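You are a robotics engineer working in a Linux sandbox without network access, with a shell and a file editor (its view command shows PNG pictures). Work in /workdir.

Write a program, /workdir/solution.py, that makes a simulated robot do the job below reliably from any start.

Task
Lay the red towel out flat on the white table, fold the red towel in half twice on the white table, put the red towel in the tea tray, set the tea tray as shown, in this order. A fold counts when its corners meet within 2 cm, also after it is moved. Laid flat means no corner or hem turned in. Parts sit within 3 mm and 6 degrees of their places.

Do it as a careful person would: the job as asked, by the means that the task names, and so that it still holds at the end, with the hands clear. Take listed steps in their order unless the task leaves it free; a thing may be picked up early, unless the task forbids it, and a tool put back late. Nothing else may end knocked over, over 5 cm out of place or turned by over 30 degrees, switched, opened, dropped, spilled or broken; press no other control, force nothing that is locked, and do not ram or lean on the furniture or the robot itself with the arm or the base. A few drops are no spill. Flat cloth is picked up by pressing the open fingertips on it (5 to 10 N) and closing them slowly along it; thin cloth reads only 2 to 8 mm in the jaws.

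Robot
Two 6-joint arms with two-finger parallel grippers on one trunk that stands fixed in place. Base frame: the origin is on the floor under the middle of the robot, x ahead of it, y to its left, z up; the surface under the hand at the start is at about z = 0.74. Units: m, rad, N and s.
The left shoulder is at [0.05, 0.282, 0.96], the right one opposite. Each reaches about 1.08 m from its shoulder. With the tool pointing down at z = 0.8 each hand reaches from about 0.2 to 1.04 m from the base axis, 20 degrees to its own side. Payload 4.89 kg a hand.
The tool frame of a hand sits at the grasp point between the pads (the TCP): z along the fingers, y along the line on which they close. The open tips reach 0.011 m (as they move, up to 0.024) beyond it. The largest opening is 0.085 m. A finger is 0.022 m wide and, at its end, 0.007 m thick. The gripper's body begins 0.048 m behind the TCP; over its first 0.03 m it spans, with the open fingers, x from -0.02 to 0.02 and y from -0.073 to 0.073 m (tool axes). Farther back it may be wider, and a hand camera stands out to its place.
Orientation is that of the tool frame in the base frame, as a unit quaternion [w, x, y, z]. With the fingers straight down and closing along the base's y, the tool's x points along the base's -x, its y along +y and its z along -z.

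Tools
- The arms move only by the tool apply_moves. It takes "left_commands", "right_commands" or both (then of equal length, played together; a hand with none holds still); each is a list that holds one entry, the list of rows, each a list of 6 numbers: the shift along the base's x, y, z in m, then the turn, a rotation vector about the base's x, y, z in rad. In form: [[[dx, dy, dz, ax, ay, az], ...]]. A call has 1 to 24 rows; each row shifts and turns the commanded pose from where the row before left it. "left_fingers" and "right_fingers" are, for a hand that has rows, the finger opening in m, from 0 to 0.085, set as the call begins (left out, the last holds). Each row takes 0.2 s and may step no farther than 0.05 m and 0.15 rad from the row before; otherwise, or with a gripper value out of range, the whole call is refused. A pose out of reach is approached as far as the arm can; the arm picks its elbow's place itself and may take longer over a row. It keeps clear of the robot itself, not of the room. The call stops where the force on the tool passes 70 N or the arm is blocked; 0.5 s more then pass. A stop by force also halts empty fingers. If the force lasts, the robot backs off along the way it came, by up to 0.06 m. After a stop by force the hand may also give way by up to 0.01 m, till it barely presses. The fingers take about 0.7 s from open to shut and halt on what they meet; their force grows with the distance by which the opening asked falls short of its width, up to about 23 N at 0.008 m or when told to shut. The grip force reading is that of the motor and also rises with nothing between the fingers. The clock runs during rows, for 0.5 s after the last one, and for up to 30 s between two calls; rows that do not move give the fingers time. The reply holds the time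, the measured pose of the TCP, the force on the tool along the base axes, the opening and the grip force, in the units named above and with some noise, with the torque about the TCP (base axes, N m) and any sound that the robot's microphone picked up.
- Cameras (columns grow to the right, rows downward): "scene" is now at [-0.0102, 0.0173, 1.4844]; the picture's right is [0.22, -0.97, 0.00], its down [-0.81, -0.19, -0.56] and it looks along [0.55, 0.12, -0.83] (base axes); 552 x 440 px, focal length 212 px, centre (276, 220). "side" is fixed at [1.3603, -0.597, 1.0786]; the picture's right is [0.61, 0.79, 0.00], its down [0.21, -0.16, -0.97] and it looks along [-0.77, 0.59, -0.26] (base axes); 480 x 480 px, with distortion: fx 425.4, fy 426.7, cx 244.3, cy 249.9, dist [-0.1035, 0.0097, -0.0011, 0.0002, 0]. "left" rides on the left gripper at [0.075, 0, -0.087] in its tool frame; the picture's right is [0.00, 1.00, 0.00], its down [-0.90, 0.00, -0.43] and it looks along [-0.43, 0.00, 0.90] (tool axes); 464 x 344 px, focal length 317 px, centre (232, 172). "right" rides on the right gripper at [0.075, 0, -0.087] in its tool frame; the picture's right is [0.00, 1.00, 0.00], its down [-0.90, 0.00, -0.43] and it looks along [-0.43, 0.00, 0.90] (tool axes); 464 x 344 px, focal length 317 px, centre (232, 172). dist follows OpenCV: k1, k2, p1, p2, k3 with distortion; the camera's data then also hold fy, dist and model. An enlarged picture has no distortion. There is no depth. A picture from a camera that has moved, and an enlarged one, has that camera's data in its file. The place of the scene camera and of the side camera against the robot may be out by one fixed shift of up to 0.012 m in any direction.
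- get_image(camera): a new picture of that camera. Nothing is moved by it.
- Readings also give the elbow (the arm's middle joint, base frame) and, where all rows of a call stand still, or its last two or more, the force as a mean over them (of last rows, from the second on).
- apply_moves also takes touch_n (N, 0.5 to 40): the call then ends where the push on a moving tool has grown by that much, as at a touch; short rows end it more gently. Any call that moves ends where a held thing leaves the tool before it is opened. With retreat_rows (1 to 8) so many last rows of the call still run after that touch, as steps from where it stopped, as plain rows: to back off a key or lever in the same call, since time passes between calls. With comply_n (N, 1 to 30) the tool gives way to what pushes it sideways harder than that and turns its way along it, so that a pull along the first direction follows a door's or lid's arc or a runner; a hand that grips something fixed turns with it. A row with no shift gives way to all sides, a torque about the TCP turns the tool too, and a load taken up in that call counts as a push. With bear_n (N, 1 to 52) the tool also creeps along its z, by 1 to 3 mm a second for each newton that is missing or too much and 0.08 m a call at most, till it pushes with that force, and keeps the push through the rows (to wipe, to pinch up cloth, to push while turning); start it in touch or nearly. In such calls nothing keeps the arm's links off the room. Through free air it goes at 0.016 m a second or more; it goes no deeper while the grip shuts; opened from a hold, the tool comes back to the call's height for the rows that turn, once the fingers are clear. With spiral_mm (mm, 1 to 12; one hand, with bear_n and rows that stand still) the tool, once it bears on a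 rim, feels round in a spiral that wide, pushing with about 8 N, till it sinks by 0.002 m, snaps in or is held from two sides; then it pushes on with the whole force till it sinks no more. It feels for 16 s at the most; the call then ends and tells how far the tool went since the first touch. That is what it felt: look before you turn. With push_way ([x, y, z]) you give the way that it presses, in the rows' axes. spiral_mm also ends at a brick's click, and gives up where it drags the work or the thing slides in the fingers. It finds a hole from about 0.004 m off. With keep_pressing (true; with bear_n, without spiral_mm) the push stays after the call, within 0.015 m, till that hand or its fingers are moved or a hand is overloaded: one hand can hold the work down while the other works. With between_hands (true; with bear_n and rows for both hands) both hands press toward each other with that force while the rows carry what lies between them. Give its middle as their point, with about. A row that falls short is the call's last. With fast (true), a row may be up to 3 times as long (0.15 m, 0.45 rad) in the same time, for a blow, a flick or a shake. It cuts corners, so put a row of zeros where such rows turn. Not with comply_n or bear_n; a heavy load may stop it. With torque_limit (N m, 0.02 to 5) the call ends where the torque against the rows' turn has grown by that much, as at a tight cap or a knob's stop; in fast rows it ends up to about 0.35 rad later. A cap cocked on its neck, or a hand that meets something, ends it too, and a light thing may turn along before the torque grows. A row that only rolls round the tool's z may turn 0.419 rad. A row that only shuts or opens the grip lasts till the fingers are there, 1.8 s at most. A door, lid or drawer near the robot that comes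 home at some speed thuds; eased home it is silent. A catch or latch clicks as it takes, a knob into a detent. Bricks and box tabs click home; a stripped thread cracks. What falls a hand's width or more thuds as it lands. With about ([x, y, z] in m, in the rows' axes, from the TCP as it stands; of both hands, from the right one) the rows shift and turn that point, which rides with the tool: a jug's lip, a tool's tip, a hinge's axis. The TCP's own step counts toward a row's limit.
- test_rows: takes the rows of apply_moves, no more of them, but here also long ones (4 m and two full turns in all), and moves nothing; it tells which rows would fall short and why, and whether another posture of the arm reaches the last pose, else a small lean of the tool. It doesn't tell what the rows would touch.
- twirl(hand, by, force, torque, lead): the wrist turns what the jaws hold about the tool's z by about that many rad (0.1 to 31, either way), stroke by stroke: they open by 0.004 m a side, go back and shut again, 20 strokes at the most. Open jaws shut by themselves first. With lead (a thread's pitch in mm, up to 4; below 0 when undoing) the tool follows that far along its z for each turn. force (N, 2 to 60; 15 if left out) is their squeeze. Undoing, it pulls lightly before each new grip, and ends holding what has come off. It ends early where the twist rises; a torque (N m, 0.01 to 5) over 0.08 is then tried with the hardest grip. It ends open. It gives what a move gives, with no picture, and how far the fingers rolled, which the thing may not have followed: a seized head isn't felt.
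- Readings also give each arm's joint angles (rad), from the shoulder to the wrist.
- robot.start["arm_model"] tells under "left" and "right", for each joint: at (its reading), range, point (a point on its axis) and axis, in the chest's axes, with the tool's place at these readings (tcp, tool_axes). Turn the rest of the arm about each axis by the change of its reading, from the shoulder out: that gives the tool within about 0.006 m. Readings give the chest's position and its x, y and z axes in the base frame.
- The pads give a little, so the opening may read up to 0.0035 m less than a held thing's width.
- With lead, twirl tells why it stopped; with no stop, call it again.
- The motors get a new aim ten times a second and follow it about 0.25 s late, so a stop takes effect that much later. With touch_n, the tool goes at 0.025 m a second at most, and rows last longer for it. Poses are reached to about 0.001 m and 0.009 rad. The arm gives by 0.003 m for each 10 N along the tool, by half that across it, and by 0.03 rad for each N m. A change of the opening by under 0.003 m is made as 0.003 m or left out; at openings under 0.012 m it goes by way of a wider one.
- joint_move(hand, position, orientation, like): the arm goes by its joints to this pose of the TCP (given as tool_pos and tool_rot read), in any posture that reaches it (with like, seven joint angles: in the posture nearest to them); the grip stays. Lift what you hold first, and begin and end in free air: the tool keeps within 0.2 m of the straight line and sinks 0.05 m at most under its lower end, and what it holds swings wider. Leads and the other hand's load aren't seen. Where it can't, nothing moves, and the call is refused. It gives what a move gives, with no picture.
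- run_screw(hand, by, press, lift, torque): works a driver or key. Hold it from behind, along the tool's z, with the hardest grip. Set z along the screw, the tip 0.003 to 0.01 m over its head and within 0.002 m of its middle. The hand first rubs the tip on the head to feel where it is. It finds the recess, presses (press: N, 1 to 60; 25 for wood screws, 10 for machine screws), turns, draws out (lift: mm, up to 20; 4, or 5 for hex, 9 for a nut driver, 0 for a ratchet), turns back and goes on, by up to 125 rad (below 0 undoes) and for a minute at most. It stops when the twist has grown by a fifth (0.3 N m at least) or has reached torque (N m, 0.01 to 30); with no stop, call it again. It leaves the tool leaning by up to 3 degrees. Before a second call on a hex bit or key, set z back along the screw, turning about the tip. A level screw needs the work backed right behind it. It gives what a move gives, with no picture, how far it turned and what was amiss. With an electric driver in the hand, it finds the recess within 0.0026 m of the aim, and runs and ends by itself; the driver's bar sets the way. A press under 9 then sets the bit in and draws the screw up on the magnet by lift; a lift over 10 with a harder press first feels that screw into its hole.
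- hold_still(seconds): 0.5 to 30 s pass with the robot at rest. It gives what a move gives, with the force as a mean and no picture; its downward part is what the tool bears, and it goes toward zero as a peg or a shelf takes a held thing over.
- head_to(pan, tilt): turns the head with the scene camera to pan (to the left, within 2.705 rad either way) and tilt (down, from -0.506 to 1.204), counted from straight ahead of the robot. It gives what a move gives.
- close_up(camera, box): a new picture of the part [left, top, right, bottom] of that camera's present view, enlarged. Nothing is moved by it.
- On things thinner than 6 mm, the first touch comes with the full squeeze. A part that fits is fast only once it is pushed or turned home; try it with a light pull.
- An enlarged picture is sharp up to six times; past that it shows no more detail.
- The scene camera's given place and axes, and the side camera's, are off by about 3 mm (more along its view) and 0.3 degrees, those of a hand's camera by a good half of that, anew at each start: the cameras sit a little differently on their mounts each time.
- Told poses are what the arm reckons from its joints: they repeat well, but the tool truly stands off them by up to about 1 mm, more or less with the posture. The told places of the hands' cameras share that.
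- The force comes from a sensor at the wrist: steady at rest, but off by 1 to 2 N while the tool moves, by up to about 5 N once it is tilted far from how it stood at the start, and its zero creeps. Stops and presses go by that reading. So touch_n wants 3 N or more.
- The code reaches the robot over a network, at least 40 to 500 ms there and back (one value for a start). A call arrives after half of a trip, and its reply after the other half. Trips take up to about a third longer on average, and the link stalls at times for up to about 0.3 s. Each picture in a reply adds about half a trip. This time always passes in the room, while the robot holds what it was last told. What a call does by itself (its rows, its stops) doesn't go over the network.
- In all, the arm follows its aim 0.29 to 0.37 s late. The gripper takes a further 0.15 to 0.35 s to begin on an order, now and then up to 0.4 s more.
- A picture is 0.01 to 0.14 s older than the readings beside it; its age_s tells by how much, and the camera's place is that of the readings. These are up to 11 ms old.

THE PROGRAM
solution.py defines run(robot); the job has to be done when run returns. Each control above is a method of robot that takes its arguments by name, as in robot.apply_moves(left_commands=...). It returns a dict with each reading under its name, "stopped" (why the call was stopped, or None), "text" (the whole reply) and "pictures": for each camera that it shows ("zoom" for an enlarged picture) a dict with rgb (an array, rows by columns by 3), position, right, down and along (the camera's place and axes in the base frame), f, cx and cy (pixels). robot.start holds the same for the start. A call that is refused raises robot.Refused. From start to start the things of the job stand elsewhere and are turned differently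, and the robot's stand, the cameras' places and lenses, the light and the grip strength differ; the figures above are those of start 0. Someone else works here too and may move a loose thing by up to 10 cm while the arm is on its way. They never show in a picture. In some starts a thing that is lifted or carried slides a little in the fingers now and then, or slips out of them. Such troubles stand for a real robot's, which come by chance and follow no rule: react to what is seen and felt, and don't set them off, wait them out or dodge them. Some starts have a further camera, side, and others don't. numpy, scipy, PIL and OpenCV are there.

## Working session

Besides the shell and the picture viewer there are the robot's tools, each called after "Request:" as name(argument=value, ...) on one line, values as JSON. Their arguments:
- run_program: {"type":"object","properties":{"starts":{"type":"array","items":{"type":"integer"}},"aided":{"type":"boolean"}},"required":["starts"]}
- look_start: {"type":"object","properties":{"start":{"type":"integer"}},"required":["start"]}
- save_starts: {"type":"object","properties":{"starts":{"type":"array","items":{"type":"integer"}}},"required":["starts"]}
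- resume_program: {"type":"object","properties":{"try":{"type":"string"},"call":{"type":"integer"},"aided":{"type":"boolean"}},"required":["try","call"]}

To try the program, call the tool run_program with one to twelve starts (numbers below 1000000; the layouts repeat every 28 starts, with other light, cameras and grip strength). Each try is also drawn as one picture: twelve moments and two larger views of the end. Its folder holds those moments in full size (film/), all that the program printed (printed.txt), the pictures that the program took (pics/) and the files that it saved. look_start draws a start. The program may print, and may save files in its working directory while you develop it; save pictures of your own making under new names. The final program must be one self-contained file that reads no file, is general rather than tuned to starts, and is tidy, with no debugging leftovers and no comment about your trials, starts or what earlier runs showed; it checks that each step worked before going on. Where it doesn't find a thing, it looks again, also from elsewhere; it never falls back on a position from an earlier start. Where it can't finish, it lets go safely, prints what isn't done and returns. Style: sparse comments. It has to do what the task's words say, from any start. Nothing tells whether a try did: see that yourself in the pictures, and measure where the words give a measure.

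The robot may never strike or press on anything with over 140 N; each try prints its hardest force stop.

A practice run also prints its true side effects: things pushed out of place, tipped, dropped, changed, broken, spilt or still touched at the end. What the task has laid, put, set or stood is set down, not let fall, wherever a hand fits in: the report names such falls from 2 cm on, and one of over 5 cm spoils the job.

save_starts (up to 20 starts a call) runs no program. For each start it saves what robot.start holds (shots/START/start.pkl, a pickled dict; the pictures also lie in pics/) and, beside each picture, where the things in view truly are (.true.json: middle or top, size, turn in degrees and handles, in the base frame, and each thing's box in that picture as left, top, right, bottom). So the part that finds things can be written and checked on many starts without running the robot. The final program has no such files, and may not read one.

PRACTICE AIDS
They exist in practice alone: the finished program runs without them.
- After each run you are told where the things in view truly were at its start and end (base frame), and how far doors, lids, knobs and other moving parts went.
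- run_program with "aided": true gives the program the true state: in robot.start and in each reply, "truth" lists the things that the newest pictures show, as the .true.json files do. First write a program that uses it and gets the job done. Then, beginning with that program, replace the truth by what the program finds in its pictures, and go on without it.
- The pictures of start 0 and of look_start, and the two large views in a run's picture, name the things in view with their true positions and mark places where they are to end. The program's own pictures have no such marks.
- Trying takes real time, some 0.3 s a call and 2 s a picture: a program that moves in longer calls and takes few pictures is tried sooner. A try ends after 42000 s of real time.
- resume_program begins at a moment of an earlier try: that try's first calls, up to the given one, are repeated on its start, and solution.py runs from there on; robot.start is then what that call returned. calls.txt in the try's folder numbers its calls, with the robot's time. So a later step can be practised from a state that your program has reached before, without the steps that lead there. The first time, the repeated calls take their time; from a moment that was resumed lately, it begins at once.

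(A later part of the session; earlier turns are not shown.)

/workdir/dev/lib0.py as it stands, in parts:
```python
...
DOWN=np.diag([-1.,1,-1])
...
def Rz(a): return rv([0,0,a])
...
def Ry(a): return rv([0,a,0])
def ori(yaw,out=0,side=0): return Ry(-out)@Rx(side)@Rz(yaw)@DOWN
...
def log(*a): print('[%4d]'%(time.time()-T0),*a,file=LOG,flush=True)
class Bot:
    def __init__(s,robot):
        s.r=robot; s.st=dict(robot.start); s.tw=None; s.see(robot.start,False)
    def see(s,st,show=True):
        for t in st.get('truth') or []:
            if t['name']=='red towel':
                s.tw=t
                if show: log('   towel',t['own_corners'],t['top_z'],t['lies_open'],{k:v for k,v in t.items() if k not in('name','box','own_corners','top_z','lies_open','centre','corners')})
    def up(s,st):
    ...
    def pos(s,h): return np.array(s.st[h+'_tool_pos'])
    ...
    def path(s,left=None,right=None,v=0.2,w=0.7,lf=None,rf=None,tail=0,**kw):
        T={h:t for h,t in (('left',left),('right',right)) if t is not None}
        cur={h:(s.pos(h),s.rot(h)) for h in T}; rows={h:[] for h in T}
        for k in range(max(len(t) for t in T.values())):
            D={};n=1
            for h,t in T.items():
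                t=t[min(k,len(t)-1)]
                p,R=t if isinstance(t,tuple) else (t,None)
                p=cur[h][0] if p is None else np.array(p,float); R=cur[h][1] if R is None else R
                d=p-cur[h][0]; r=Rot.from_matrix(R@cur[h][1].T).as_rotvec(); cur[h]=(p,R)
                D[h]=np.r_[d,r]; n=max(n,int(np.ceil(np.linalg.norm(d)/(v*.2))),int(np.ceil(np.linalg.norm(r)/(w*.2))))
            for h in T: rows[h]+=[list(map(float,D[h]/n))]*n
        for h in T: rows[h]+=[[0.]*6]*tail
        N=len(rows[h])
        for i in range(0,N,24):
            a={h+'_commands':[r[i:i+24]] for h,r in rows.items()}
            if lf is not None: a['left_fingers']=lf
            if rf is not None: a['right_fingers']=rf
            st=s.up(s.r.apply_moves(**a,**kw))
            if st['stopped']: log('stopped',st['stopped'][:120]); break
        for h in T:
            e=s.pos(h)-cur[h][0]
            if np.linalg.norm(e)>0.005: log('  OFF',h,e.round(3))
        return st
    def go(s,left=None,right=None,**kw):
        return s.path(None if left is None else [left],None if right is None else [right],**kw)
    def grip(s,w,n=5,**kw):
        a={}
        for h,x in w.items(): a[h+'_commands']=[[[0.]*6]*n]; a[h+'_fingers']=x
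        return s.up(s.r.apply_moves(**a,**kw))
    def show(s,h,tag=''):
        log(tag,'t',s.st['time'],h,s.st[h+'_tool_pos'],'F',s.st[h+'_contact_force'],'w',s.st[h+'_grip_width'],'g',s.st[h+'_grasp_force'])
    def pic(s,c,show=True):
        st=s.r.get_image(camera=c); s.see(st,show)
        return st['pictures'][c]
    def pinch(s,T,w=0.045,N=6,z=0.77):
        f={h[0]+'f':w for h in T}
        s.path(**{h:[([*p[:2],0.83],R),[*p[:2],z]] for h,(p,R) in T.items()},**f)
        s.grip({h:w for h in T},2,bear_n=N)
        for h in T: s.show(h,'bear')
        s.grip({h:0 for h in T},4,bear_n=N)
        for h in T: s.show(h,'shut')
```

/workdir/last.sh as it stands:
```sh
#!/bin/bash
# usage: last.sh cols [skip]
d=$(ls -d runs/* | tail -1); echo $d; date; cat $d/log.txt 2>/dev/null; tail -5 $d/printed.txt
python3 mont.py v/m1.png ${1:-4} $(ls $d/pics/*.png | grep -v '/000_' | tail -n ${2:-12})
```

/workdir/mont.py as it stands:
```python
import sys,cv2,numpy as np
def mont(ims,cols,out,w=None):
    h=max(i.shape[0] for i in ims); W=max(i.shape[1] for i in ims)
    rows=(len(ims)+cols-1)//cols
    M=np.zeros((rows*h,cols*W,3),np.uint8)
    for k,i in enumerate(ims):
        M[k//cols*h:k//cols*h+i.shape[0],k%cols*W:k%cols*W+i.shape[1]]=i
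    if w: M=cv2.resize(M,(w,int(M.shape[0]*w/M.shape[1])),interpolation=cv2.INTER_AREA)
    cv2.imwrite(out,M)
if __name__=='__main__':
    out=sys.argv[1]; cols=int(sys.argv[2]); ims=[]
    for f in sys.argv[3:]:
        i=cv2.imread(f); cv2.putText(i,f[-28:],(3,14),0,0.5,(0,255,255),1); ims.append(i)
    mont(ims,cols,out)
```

Request:
resume_program(try="runs/005_start0", call=15, aided=true)

```text
start 0: the program ran to its end; ended at 43 s after 18 calls; force stops 0; side effects: tt towel is still touched; picture: runs/007_start0/film.png
truly, at the start (base frame, m): red towel middle [0.93, -0.049, 0.768], its own corners [[0.955, -0.044, 0.741], [1.036, -0.049, 0.741], [0.87, -0.022, 0.755], [0.772, -0.105, 0.743]], 17% lying open; white table top [0.87, 0.085, 0.74], turned 0.0 degrees; tea tray top [0.395, -0.138, 0.744], turned 0.0 degrees; glass holder middle [0.287, 0.107, 0.755], turned 26.0 degrees; gold-rimmed tea glass middle [0.281, 0.184, 0.78], turned -85.0 degrees; glass holder middle [0.367, 0.111, 0.755], turned -7.0 degrees; gold-rimmed tea glass middle [0.378, 0.196, 0.78], turned -30.0 degrees; glass holder middle [0.515, 0.098, 0.755], turned 3.0 degrees; gold-rimmed tea glass middle [0.469, 0.184, 0.78], turned 67.0 degrees; sugar shaker middle [0.591, 0.19, 0.772], turned -4.0 degrees; tea tray leaflet middle [0.44, 0.344, 0.873], turned 0.0 degrees; tea tray middle [0.395, -0.095, 0.752], turned 0.0 degrees; upholstery button middle [0.52, 0.5, 0.806], turned 90.0 degrees; button press lever middle [0.375, 0.582, 1.125], turned to -0.0 degrees (shut 0.0, open 80.0); upholstery button middle [0.52, 0.545, 0.806], turned 90.0 degrees; button press ram middle [0.36, 0.55, 0.896], slid to 0.0 (shut 0.0, open 0.042)
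truly, at the end (base frame, m): red towel middle [0.813, -0.187, 0.803], its own corners [[0.787, -0.067, 0.741], [0.901, 0.025, 0.741], [0.802, -0.27, 0.743], [0.778, -0.343, 0.977]], 35% lying open; white table top [0.87, 0.085, 0.74], turned 0.0 degrees; tea tray top [0.395, -0.138, 0.744], turned 0.0 degrees; glass holder middle [0.287, 0.107, 0.755], turned 26.0 degrees; gold-rimmed tea glass middle [0.281, 0.184, 0.78], turned -85.0 degrees; glass holder middle [0.367, 0.111, 0.755], turned -7.0 degrees; gold-rimmed tea glass middle [0.378, 0.196, 0.78], turned -30.0 degrees; glass holder middle [0.515, 0.098, 0.755], turned 3.0 degrees; gold-rimmed tea glass middle [0.469, 0.184, 0.78], turned 67.0 degrees; sugar shaker middle [0.591, 0.19, 0.772], turned -4.0 degrees
truly, parts that move: button press lever turns from 0 (shut) to 80 (open) degrees: -0 at the start, -0 to -0 on the way, -0 at the end; button press ram slides from 0 (shut) to 42 (open) mm: 0 at the start, 0 to 0 on the way, 0 at the end
```

```bash
cd /workdir; ./last.sh 4 7
```

```text
runs/007_start0
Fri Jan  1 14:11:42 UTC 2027
[  18]  t 21.3 right [0.86, 0.0604, 1.27] F [0.6, -1.9, 1.3] w 0.0024 g 22.6
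[  20]    towel [[0.869, 0.108, 0.888], [0.993, 0.042, 0.796], [0.876, 0.042, 1.002], [0.874, 0.05, 1.249]] 1.279 0.13 {}
[  52]    towel [[0.847, 0.027, 0.743], [0.974, 0.023, 0.745], [0.778, -0.141, 0.741], [0.759, -0.283, 0.907]] 0.921 0.34 {}
[  53]    towel [[0.847, 0.027, 0.743], [0.974, 0.023, 0.745], [0.778, -0.141, 0.741], [0.759, -0.283, 0.907]] 0.921 0.34 {}
[  62]   OFF left [-0.049  0.047  0.109]
[  67] bear t 32.5 left [0.9106, 0.0499, 0.875] F [0.0, 0.1, 0.0] w 0.0452 g 0.1
[  77] shut t 34.7 left [0.9116, 0.0501, 0.867] F [0.2, 0.2, 0.0] w 0.0 g 17.7
[  78]    towel [[0.847, 0.027, 0.743], [0.974, 0.023, 0.745], [0.778, -0.141, 0.741], [0.759, -0.283, 0.907]] 0.921 0.34 {}
[  84]   OFF left [ 0.03  -0.1   -0.159]
[  84]   OFF right [-0.101  0.    -0.05 ]
[  85]    towel [[0.809, -0.021, 0.741], [0.94, 0.045, 0.741], [0.788, -0.221, 0.744], [0.777, -0.283, 0.977]] 0.99 0.33 {}
[  91]  t 37.9 right [0.7795, -0.2849, 0.9998] F [0.2, 0.5, 0.5] w 0.0024 g 23.5
[  91]  t 37.9 left [0.9099, 0.0503, 0.8911] F [0.4, 0.3, -0.4] w 0.0 g 17.6
[  96]  t 39.3 right [0.7796, -0.3005, 0.9999] F [0.4, -0.4, -0.2] w 0.0024 g 23.3
[  96]  t 39.3 left [0.9098, 0.0507, 0.891] F [0.2, 0.2, -0.5] w 0.0 g 18.7
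[ 100]  t 40.7 right [0.7795, -0.3146, 0.9997] F [0.4, 0.0, 0.0] w 0.0024 g 22.6
[ 100]  t 40.7 left [0.9099, 0.0508, 0.891] F [0.0, 0.3, 0.0] w 0.0 g 18.1
[ 106]  t 42.1 right [0.7799, -0.3298, 0.9996] F [0.2, 0.6, -0.1] w 0.0024 g 22.5
[ 106]  t 42.1 left [0.9099, 0.0508, 0.891] F [-0.1, 0.5, -0.2] w 0.0 g 18.0
[ 108]    towel [[0.787, -0.067, 0.741], [0.901, 0.025, 0.741], [0.802, -0.27, 0.743], [0.778, -0.343, 0.977]] 0.99 0.35 {}
[ 109]    towel [[0.787, -0.067, 0.741], [0.901, 0.025, 0.741], [0.802, -0.27, 0.743], [0.778, -0.343, 0.977]] 0.99 0.35 {}
```

View /workdir/v/m1.png

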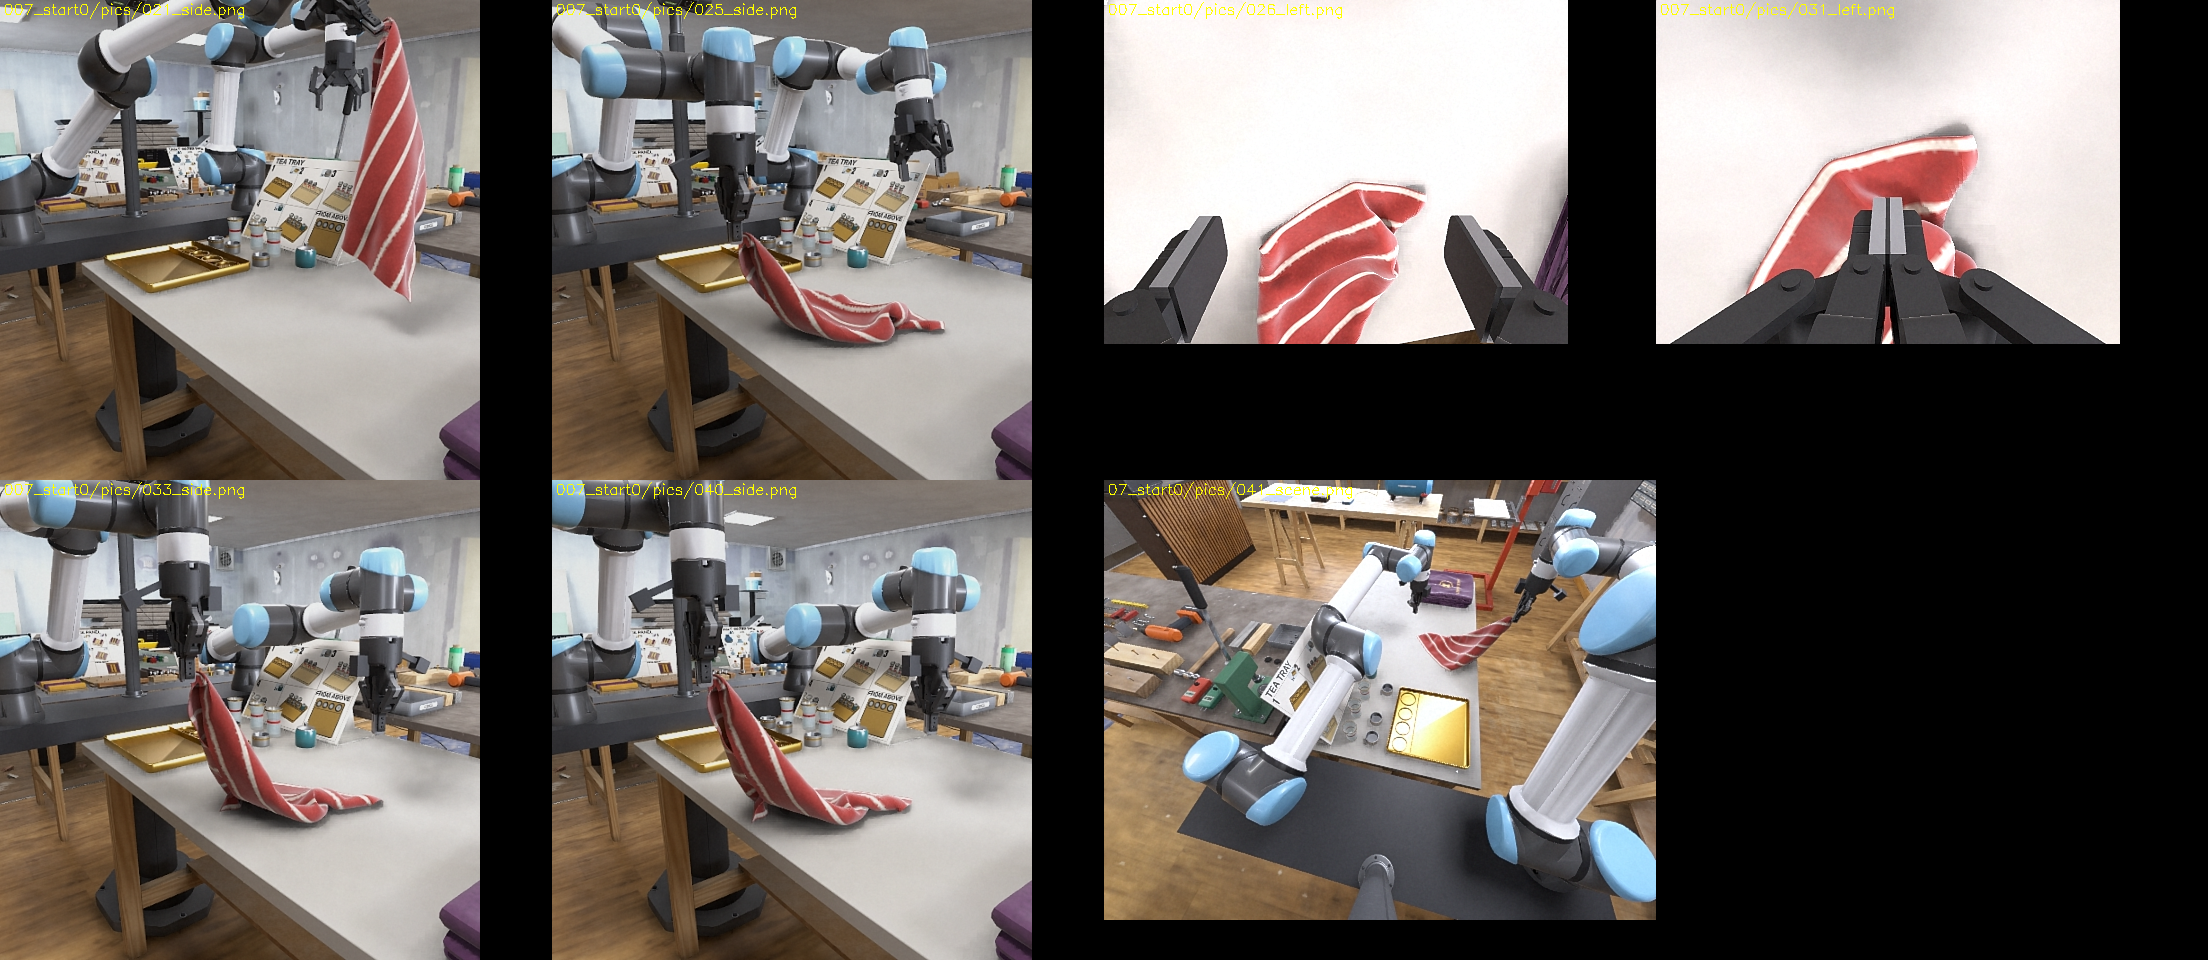

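```bash
cd /workdir; cat > dev/ov.py <<'E'
import json,cv2,numpy as np
def load(p):
    c=json.load(open(p[:-4]+'.json')); c={k:(np.array(v) if isinstance(v,list) else v) for k,v in c.items()}; c['rgb']=cv2.imread(p)[:,:,::-1].copy(); return c
def proj(c,P):
    d=np.atleast_2d(P)-c['position']; z=d@c['along']
    return np.c_[c['cx']+c['f']*(d@c['right'])/z,c['cy']+c['f']*(d@c['down'])/z]
E
python3 - <<'E'
import sys; sys.path.insert(0,'dev')
from ov import *
ims=[]
for p,C in [('runs/007_start0/pics/026_left.png',[[0.847, 0.027, 0.743], [0.974, 0.023, 0.745], [0.778, -0.141, 0.741], [0.759, -0.283, 0.907]]),('runs/005_start0/pics/002_right.png',[[0.955, -0.044, 0.741], [1.036, -0.049, 0.741], [0.87, -0.022, 0.755], [0.772, -0.105, 0.743]]),('runs/006_start0/pics/022_left.png',[[0.836, -0.085, 0.981], [0.91, -0.165, 0.887], [0.808, -0.148, 1.111], [0.834, -0.117, 1.338]]),('runs/006_start0/pics/027_zoom.png',[[0.836, -0.085, 0.981], [0.91, -0.165, 0.887], [0.808, -0.148, 1.111], [0.834, -0.117, 1.338]])]:
    c=load(p); im=cv2.resize(c['rgb'][:,:,::-1],None,fx=1.5,fy=1.5,interpolation=cv2.INTER_CUBIC)
    for i,u in enumerate(proj(c,np.array(C))):
        u=tuple((u*1.5).astype(int)); cv2.circle(im,u,4,(0,255,0),1); cv2.putText(im,str(i),u,0,0.7,(255,0,0),2)
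    ims.append(im)
from mont import mont
mont(ims,2,'v/m1.png')
E
```

```text
(no output)
```

View /workdir/v/m1.png

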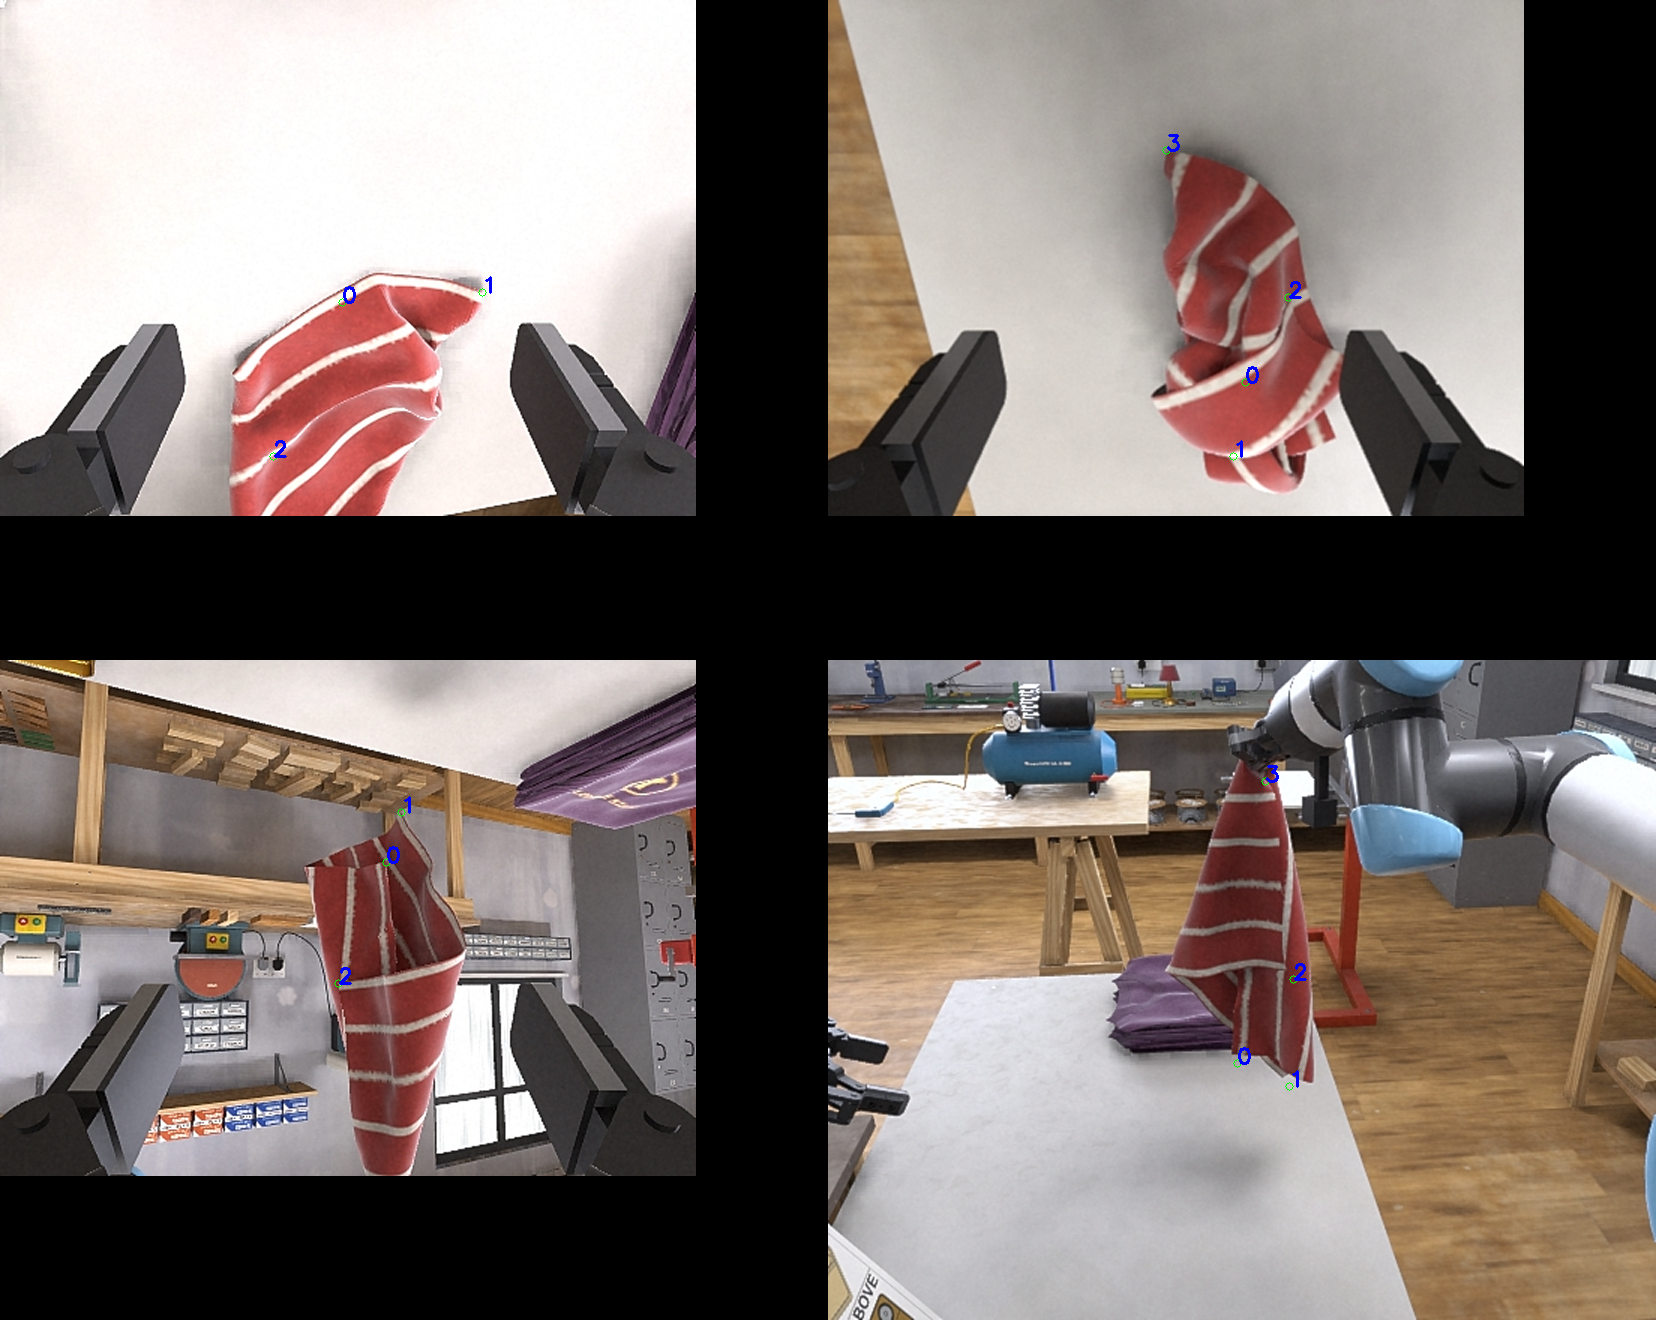

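```bash
cd /workdir; python3 - <<'E'
s=open('dev/lib0.py').read()
s=s.replace("class Bot:",'''def links(h,p,R):
    sg=1 if h=='right' else -1
    base=np.array([0.06,-0.42*sg,0.96]); z=R[:,2]; W=np.array(p)-0.2418*z
    d=(W-base)[:2]; th=np.arctan2(d[1],d[0])-sg*np.arcsin(0.1338/np.linalg.norm(d))
    e=np.array([np.cos(th),np.sin(th),0]); n=np.array([-np.sin(th),np.cos(th),0])
    a=np.cross(z,n); a/=np.linalg.norm(a)
    w1=W-0.1*a-sg*0.1268*n
    u,v=(w1-base)@e,(w1-base)[2]; r=np.hypot(u,v)
    return r
def lean(h,p,yaw,lim=0.80):
    best=None
    for t in sorted(np.arange(-0.8,0.81,0.05),key=abs):
        R=Rz(yaw)@Ry(-t)@DOWN
        if links(h,[p[0],p[1],0.765],R)<lim and links(h,[p[0],p[1],0.83],R)<lim+0.008: log('lean',h,round(t,2)); return R
    raise RuntimeError('no reach %s %s'%(h,p))
import pickle
class Bot:''')
s=s.replace("""        return st['pictures'][c]
""","""        s.n=getattr(s,'n',0)+1; pickle.dump((st['pictures'][c],st.get('truth')),open('p_%03d.pkl'%s.n,'wb'))
        return st['pictures'][c]
""")
s=s.replace("if np.linalg.norm(e)>0.005: log('  OFF',h,e.round(3))","if np.linalg.norm(e)>0.005: log('  OFF',h,e.round(3),links(h,*cur[h]))\n            if np.linalg.norm(e)>0.04 and not kw: raise RuntimeError('off')")
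s=s.replace("        for k in range(max(len(t) for t in T.values())):","        for k in range(max(len(t) for t in T.values())):",1)
s=s.replace("cur[h]=(p,R)\n","cur[h]=(p,R)\n                if links(h,p,R)>0.815: log('FAR',h,p,links(h,p,R))\n")
open('dev/lib0.py','w').write(s)
E
cat > dev/t.py <<'E'
import os; os.chdir('/tmp')
exec(open('/workdir/dev/lib0.py').read())
print(links('left',[0.9106,0.05,0.875],ori(-2)), links('right',[0.7987,-0.0683,1.1289],ori(0.3)),links('left',[0.5908, 0.2485, 1.0699],DOWN),np.hypot(0.4412,0.3519))
for h,p,R in [('right',[0.80,0.10,1.27],ori(0.8,0.9)),('right',[0.80,0.10,1.2],ori(0.8,0.8)),('right',[0.77,-0.05,1.06],ori(1.2,0.4)),('right',[0.72,-0.28,0.97],ori(1.4)),('left',[0.74,0.18,1.04],ori(-1.57,0.)),('left',[0.9,0.16,1.04],ori(-1.57,0.45)),('right',[0.9,-0.3,1.04],ori(1.57,0.45))]: print(h,p,links(h,p,R))
E
python3 dev/t.py
cat > dev/e3.py <<'E'
def run(robot):
    b=Bot(robot)
    b.go(right=([0.80,0.10,1.27],ori(0.8,0.9,0.0)),left=([0.55,0.27,1.15],ori(-0.6)));b.show('right')
    b.path(right=[([0.80,0.10,1.22],ori(0.8,0.8)),([0.76,-0.05,1.06],ori(1.2,0.4)),([0.70,-0.28,0.97],ori(1.4))],v=0.15)
    b.go(left=([0.78,0.10,1.0],ori(-1.57,0.2)))
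    b.pic('side');b.pic('left')
    c=b.c(1); u=b.pos('right')[:2]-c[:2]; u/=np.linalg.norm(u)
    p=c[:2]+0.025*u
    b.pinch({'left':(p,lean('left',p,np.arctan2(u[1],u[0])))})
    b.pic('left')
    b.path(left=[[*b.pos('left')[:2]-[0.02,0],0.86],([0.88,0.15,1.04],ori(-1.57,0.45))],right=[([0.78,-0.27,1.0],ori(1.57,0.2)),([0.88,-0.27,1.04],ori(1.57,0.45))])
    b.pic('side')
    for k in range(4):
        b.go(right=b.pos('right')+[0,-0.015,0],tail=2); b.show('right');b.show('left')
        if abs(b.st['right_contact_force'][1])>3.5: break
    b.pic('side');b.pic('scene')
E
cat dev/lib0.py dev/e3.py > solution.py
```

```text
0.8327824506882456 0.8177502536773036 0.5644861867862044 0.5643501129618032
right [0.8, 0.1, 1.27] 0.7798371665454547
right [0.8, 0.1, 1.2] 0.7631424386062033
right [0.77, -0.05, 1.06] 0.6762936649033477
right [0.72, -0.28, 0.97] 0.6151778962538107
left [0.74, 0.18, 1.04] 0.6884294549492374
left [0.9, 0.16, 1.04] 0.7239111835341261
right [0.9, -0.3, 1.04] 0.6908708133322152
```

Request:
resume_program(try="runs/005_start0", call=15, aided=true)

```text
start 0: the program ran to its end; ended at 48 s after 17 calls; force stops 0; side effects: tt towel is still touched; picture: runs/008_start0/film.png
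truly, at the start (base frame, m): red towel middle [0.93, -0.049, 0.768], its own corners [[0.955, -0.044, 0.741], [1.036, -0.049, 0.741], [0.87, -0.022, 0.755], [0.772, -0.105, 0.743]], 17% lying open; white table top [0.87, 0.085, 0.74], turned 0.0 degrees; tea tray top [0.395, -0.138, 0.744], turned 0.0 degrees; glass holder middle [0.287, 0.107, 0.755], turned 26.0 degrees; gold-rimmed tea glass middle [0.281, 0.184, 0.78], turned -85.0 degrees; glass holder middle [0.367, 0.111, 0.755], turned -7.0 degrees; gold-rimmed tea glass middle [0.378, 0.196, 0.78], turned -30.0 degrees; glass holder middle [0.515, 0.098, 0.755], turned 3.0 degrees; gold-rimmed tea glass middle [0.469, 0.184, 0.78], turned 67.0 degrees; sugar shaker middle [0.591, 0.19, 0.772], turned -4.0 degrees; tea tray leaflet middle [0.44, 0.344, 0.873], turned 0.0 degrees; tea tray middle [0.395, -0.095, 0.752], turned 0.0 degrees; upholstery button middle [0.52, 0.5, 0.806], turned 90.0 degrees; button press lever middle [0.375, 0.582, 1.125], turned to -0.0 degrees (shut 0.0, open 80.0); upholstery button middle [0.52, 0.545, 0.806], turned 90.0 degrees; button press ram middle [0.36, 0.55, 0.896], slid to 0.0 (shut 0.0, open 0.042)
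truly, at the end (base frame, m): red towel middle [0.898, -0.062, 0.96], its own corners [[0.898, -0.019, 0.769], [0.891, 0.197, 0.921], [0.897, -0.126, 0.834], [0.891, -0.342, 1.02]], 14% lying open; white table top [0.87, 0.085, 0.74], turned 0.0 degrees; tea tray top [0.395, -0.138, 0.744], turned 0.0 degrees; glass holder middle [0.287, 0.107, 0.755], turned 26.0 degrees; gold-rimmed tea glass middle [0.281, 0.184, 0.78], turned -85.0 degrees; glass holder middle [0.367, 0.111, 0.755], turned -7.0 degrees; gold-rimmed tea glass middle [0.378, 0.196, 0.78], turned -30.0 degrees; glass holder middle [0.515, 0.098, 0.755], turned 3.0 degrees; gold-rimmed tea glass middle [0.469, 0.184, 0.78], turned 67.0 degrees; sugar shaker middle [0.591, 0.19, 0.772], turned -4.0 degrees
truly, parts that move: button press lever turns from 0 (shut) to 80 (open) degrees: -0 at the start, -0 to -0 on the way, -0 at the end; button press ram slides from 0 (shut) to 42 (open) mm: 0 at the start, 0 to 0 on the way, 0 at the end
```

```bash
cd /workdir; ./last.sh 3 6
```

```text
runs/008_start0
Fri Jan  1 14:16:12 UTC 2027
[  17]  t 21.3 right [0.7998, 0.1001, 1.2692] F [0.9, -1.7, 1.2] w 0.0024 g 22.6
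[  50]    towel [[0.78, 0.02, 0.741], [0.854, 0.035, 0.741], [0.709, -0.187, 0.741], [0.698, -0.293, 0.947]] 0.961 0.3 {}
[  51]    towel [[0.78, 0.02, 0.741], [0.854, 0.035, 0.741], [0.709, -0.187, 0.741], [0.698, -0.293, 0.947]] 0.961 0.3 {}
[  51] lean left 0.0
[  69] bear t 32.7 left [0.8426, 0.0123, 0.766] F [0.1, -0.3, 1.9] w 0.0452 g 0.1
[ 110] shut t 39.1 left [0.8431, 0.0121, 0.7681] F [-0.6, 0.8, 6.1] w 0.0032 g 7.9
[ 112]    towel [[0.781, 0.021, 0.741], [0.851, 0.037, 0.741], [0.709, -0.187, 0.741], [0.698, -0.293, 0.948]] 0.961 0.28 {}
[ 127]    towel [[0.903, 0.022, 0.741], [0.888, 0.216, 0.931], [0.885, -0.101, 0.803], [0.89, -0.283, 1.02]] 1.032 0.18 {}
[ 134]  t 43.7 right [0.8807, -0.2847, 1.0402] F [-0.2, 0.2, 0.7] w 0.0024 g 22.9
[ 134]  t 43.7 left [0.8799, 0.1503, 1.0365] F [-0.9, -0.8, -0.3] w 0.0024 g 5.8
[ 140]  t 45.1 right [0.8808, -0.2997, 1.0399] F [0.0, 1.0, 1.3] w 0.0024 g 22.2
[ 140]  t 45.1 left [0.8799, 0.1501, 1.0365] F [-1.1, -1.1, -0.5] w 0.0024 g 6.6
[ 147]  t 46.5 right [0.8805, -0.3151, 1.0396] F [0.0, 1.9, 1.2] w 0.0024 g 23.1
[ 147]  t 46.5 left [0.8797, 0.1495, 1.0366] F [-1.0, -2.1, 0.0] w 0.002 g 6.2
[ 153]  t 47.9 right [0.8808, -0.3288, 1.04] F [0.2, 4.1, 0.7] w 0.0024 g 22.4
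[ 153]  t 47.9 left [0.8795, 0.1489, 1.0365] F [-1.0, -4.4, -0.1] w 0.002 g 5.8
[ 155]    towel [[0.896, -0.019, 0.769], [0.891, 0.197, 0.921], [0.91, -0.126, 0.834], [0.891, -0.342, 1.02]] 1.036 0.14 {}
[ 156]    towel [[0.898, -0.019, 0.769], [0.892, 0.197, 0.921], [0.89, -0.126, 0.834], [0.891, -0.342, 1.02]] 1.036 0.14 {}
```

View /workdir/v/m1.png

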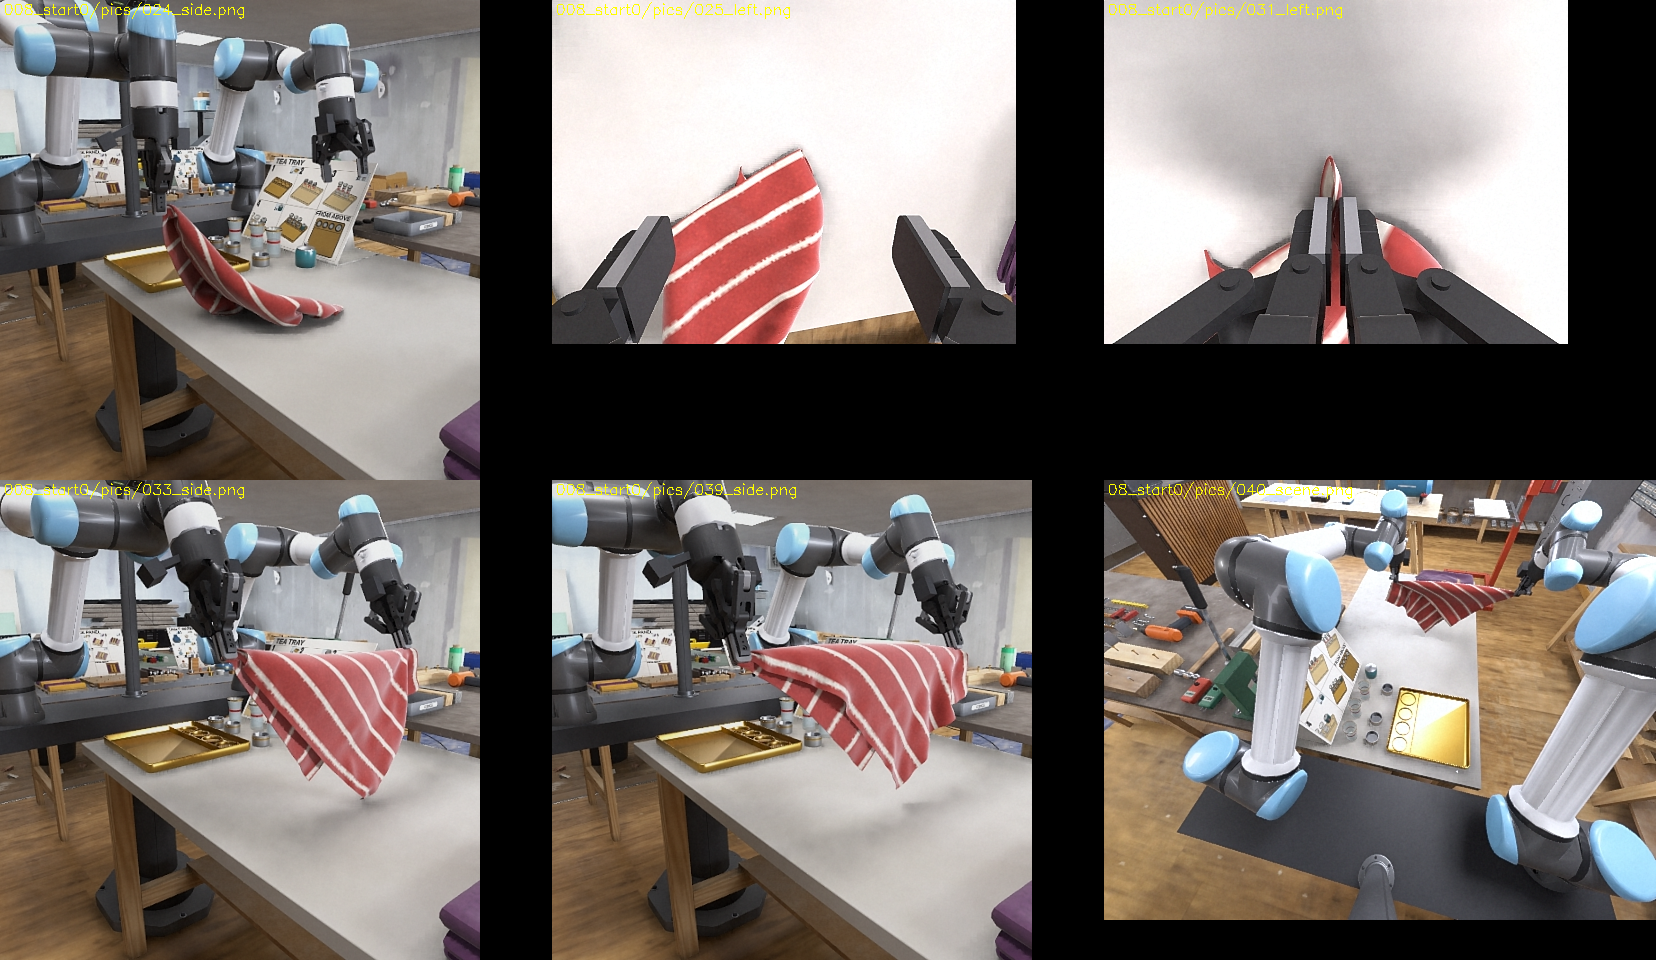

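```bash
cd /workdir; ls runs/008_start0/film; cat runs/008_start0/calls.txt | tail -18 | tr '\n' ';'; python3 - <<'E'
import cv2,glob
from mont import mont
fs=sorted(glob.glob('runs/008_start0/film/*.png'))
ims=[cv2.imread(f) for f in fs[5:11]]; print(ims[0].shape)
mont(ims,3,'v/m1.png',1500)
E
```

```text
00_17s.png
01_26s.png
02_26s.png
03_31s.png
04_31s.png
05_39s.png
06_39s.png
07_45s.png
08_45s.png
09_48s.png
10_48s.png
11_48s.png
15 18.9 s apply_moves;16 21.3 s apply_moves;17 25.9 s apply_moves;18 28.6 s apply_moves;19 28.7 s get_image;20 29.0 s get_image;21 31.5 s apply_moves;22 32.7 s apply_moves;23 39.1 s apply_moves;24 39.3 s get_image;25 42.0 s apply_moves;26 42.1 s get_image;27 43.7 s apply_moves;28 45.1 s apply_moves;29 46.5 s apply_moves;30 47.9 s apply_moves;31 48.1 s get_image;32 48.3 s get_image;(400, 640, 3)
```

View /workdir/v/m1.png

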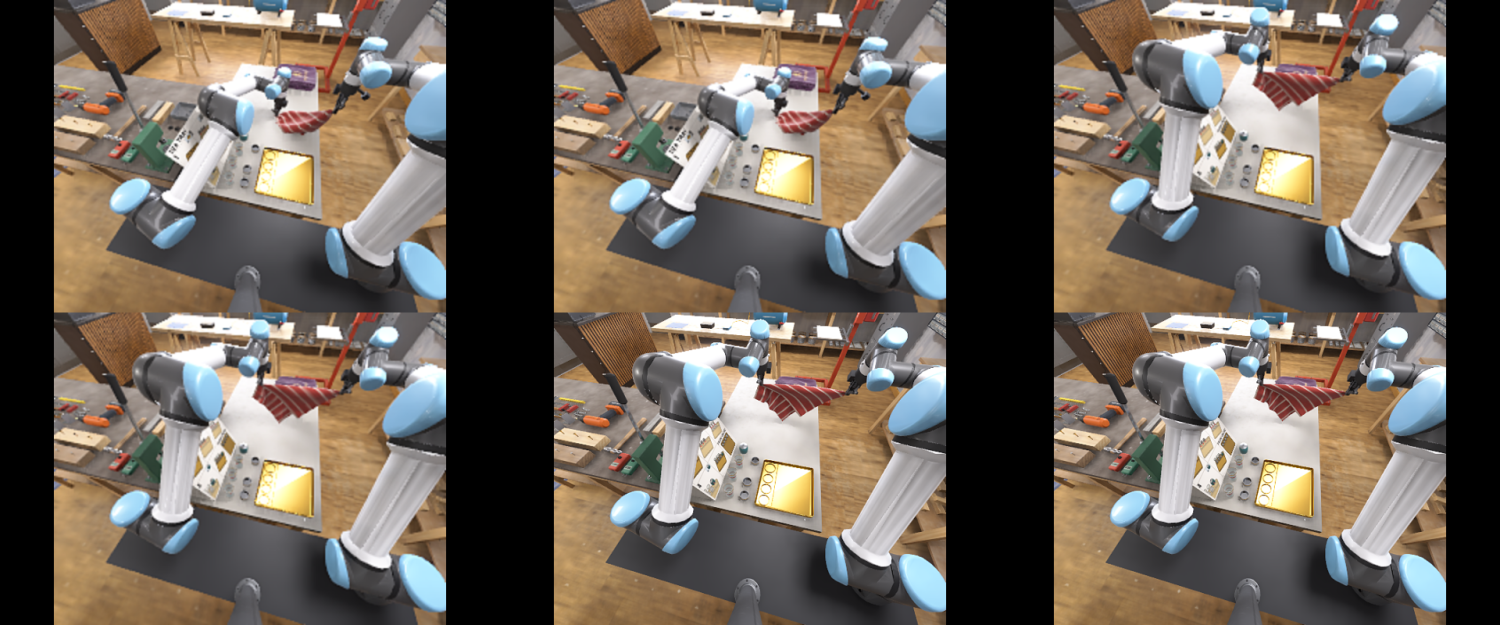

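```bash
cd /workdir; cat > dev/e3.py <<'E'
def run(robot):
    b=Bot(robot)
    b.show('left')
    st=b.grip({'left':0.045},5,bear_n=6); b.show('left')
    st=b.grip({'left':0.0},4,bear_n=6); b.show('left'); log([l for l in st['text'].split('\n') if not l.startswith(('left','right','chest','head'))])
    b.pic('left')
    b.go(left=b.pos('left')+[0,0,0.03]); b.show('left'); b.pic('left')
    b.go(left=b.pos('left')+[0,0,0.06]); b.show('left'); b.pic('left');robot.close_up(camera='side',box=[220,230,380,390])
    b.grip({'left':0.0},4); b.show('left')
    b.path(left=[([0.88,0.15,1.04],ori(-1.57,0.45))],right=[([0.88,-0.27,1.04],ori(1.57,0.45))]); b.show('left')
    b.pic('side');b.pic('left')
E
cat dev/lib0.py dev/e3.py > solution.py
```

```text
(no output)
```

Request:
resume_program(try="runs/008_start0", call=22, aided=true)

```text
start 0: the program ran to its end; ended at 45 s after 12 calls; force stops 0; side effects: tt towel is still touched; picture: runs/009_start0/film.png
truly, at the start (base frame, m): red towel middle [0.93, -0.049, 0.768], its own corners [[0.955, -0.044, 0.741], [1.036, -0.049, 0.741], [0.87, -0.022, 0.755], [0.772, -0.105, 0.743]], 17% lying open; white table top [0.87, 0.085, 0.74], turned 0.0 degrees; tea tray top [0.395, -0.138, 0.744], turned 0.0 degrees; glass holder middle [0.287, 0.107, 0.755], turned 26.0 degrees; gold-rimmed tea glass middle [0.281, 0.184, 0.78], turned -85.0 degrees; glass holder middle [0.367, 0.111, 0.755], turned -7.0 degrees; gold-rimmed tea glass middle [0.378, 0.196, 0.78], turned -30.0 degrees; glass holder middle [0.515, 0.098, 0.755], turned 3.0 degrees; gold-rimmed tea glass middle [0.469, 0.184, 0.78], turned 67.0 degrees; sugar shaker middle [0.591, 0.19, 0.772], turned -4.0 degrees; tea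 tray leaflet middle [0.44, 0.344, 0.873], turned 0.0 degrees; tea tray middle [0.395, -0.095, 0.752], turned 0.0 degrees; upholstery button middle [0.52, 0.5, 0.806], turned 90.0 degrees; button press lever middle [0.375, 0.582, 1.125], turned to -0.0 degrees (shut 0.0, open 80.0); upholstery button middle [0.52, 0.545, 0.806], turned 90.0 degrees; button press ram middle [0.36, 0.55, 0.896], slid to 0.0 (shut 0.0, open 0.042)
truly, at the end (base frame, m): red towel middle [0.897, -0.027, 0.946], its own corners [[0.926, 0.04, 0.747], [0.888, 0.197, 0.927], [0.88, -0.093, 0.809], [0.89, -0.283, 1.02]], 19% lying open; white table top [0.87, 0.085, 0.74], turned 0.0 degrees; tea tray top [0.395, -0.138, 0.744], turned 0.0 degrees; glass holder middle [0.287, 0.107, 0.755], turned 26.0 degrees; gold-rimmed tea glass middle [0.281, 0.184, 0.78], turned -85.0 degrees; glass holder middle [0.367, 0.111, 0.755], turned -7.0 degrees; gold-rimmed tea glass middle [0.378, 0.196, 0.78], turned -30.0 degrees; glass holder middle [0.515, 0.098, 0.755], turned 3.0 degrees; gold-rimmed tea glass middle [0.469, 0.184, 0.78], turned 67.0 degrees; sugar shaker middle [0.591, 0.19, 0.772], turned -4.0 degrees
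truly, parts that move: button press lever turns from 0 (shut) to 80 (open) degrees: -0 at the start, -0 to -0 on the way, -0 at the end; button press ram slides from 0 (shut) to 42 (open) mm: 0 at the start, 0 to 0 on the way, 0 at the end
```

```bash
cd /workdir; ./last.sh 3 6
```

```text
runs/009_start0
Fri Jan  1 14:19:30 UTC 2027
[  66]  t 32.7 left [0.8427, 0.0122, 0.766] F [0.1, -0.3, 1.9] w 0.0452 g 0.2
[  74]  t 34.5 left [0.8429, 0.012, 0.7651] F [-0.2, 0.1, 5.7] w 0.0456 g 0.3
[  90]  t 37.3 left [0.8434, 0.0121, 0.7678] F [-1.1, 1.0, 6.8] w 0.0024 g 22.2
[  90] ['time: 37.3']
[  92]    towel [[0.782, 0.018, 0.741], [0.851, 0.037, 0.741], [0.709, -0.187, 0.741], [0.698, -0.293, 0.948]] 0.961 0.27 {}
[  99]  t 38.6 left [0.8427, 0.0119, 0.7938] F [0.1, -0.3, 0.2] w 0.0024 g 23.2
[ 100]    towel [[0.775, 0.016, 0.741], [0.841, 0.035, 0.741], [0.709, -0.187, 0.741], [0.698, -0.293, 0.948]] 0.961 0.28 {}
[ 108]  t 40.1 left [0.8429, 0.0122, 0.8544] F [-0.2, -0.1, -0.3] w 0.0024 g 22.8
[ 109]    towel [[0.773, 0.014, 0.747], [0.819, -0.003, 0.768], [0.709, -0.187, 0.741], [0.698, -0.293, 0.948]] 0.961 0.27 {}
[ 119]  t 42.2 left [0.843, 0.0121, 0.8544] F [-0.3, 0.1, -0.3] w 0.0024 g 23.0
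[ 129]  t 44.4 left [0.8799, 0.1502, 1.0402] F [-0.6, -0.4, -0.1] w 0.002 g 23.2
[ 131]    towel [[0.88, 0.04, 0.748], [0.896, 0.198, 0.927], [0.878, -0.094, 0.809], [0.89, -0.283, 1.02]] 1.032 0.17 {}
[ 133]    towel [[0.904, 0.037, 0.746], [0.899, 0.191, 0.925], [0.88, -0.093, 0.809], [0.89, -0.283, 1.02]] 1.032 0.18 {}
```

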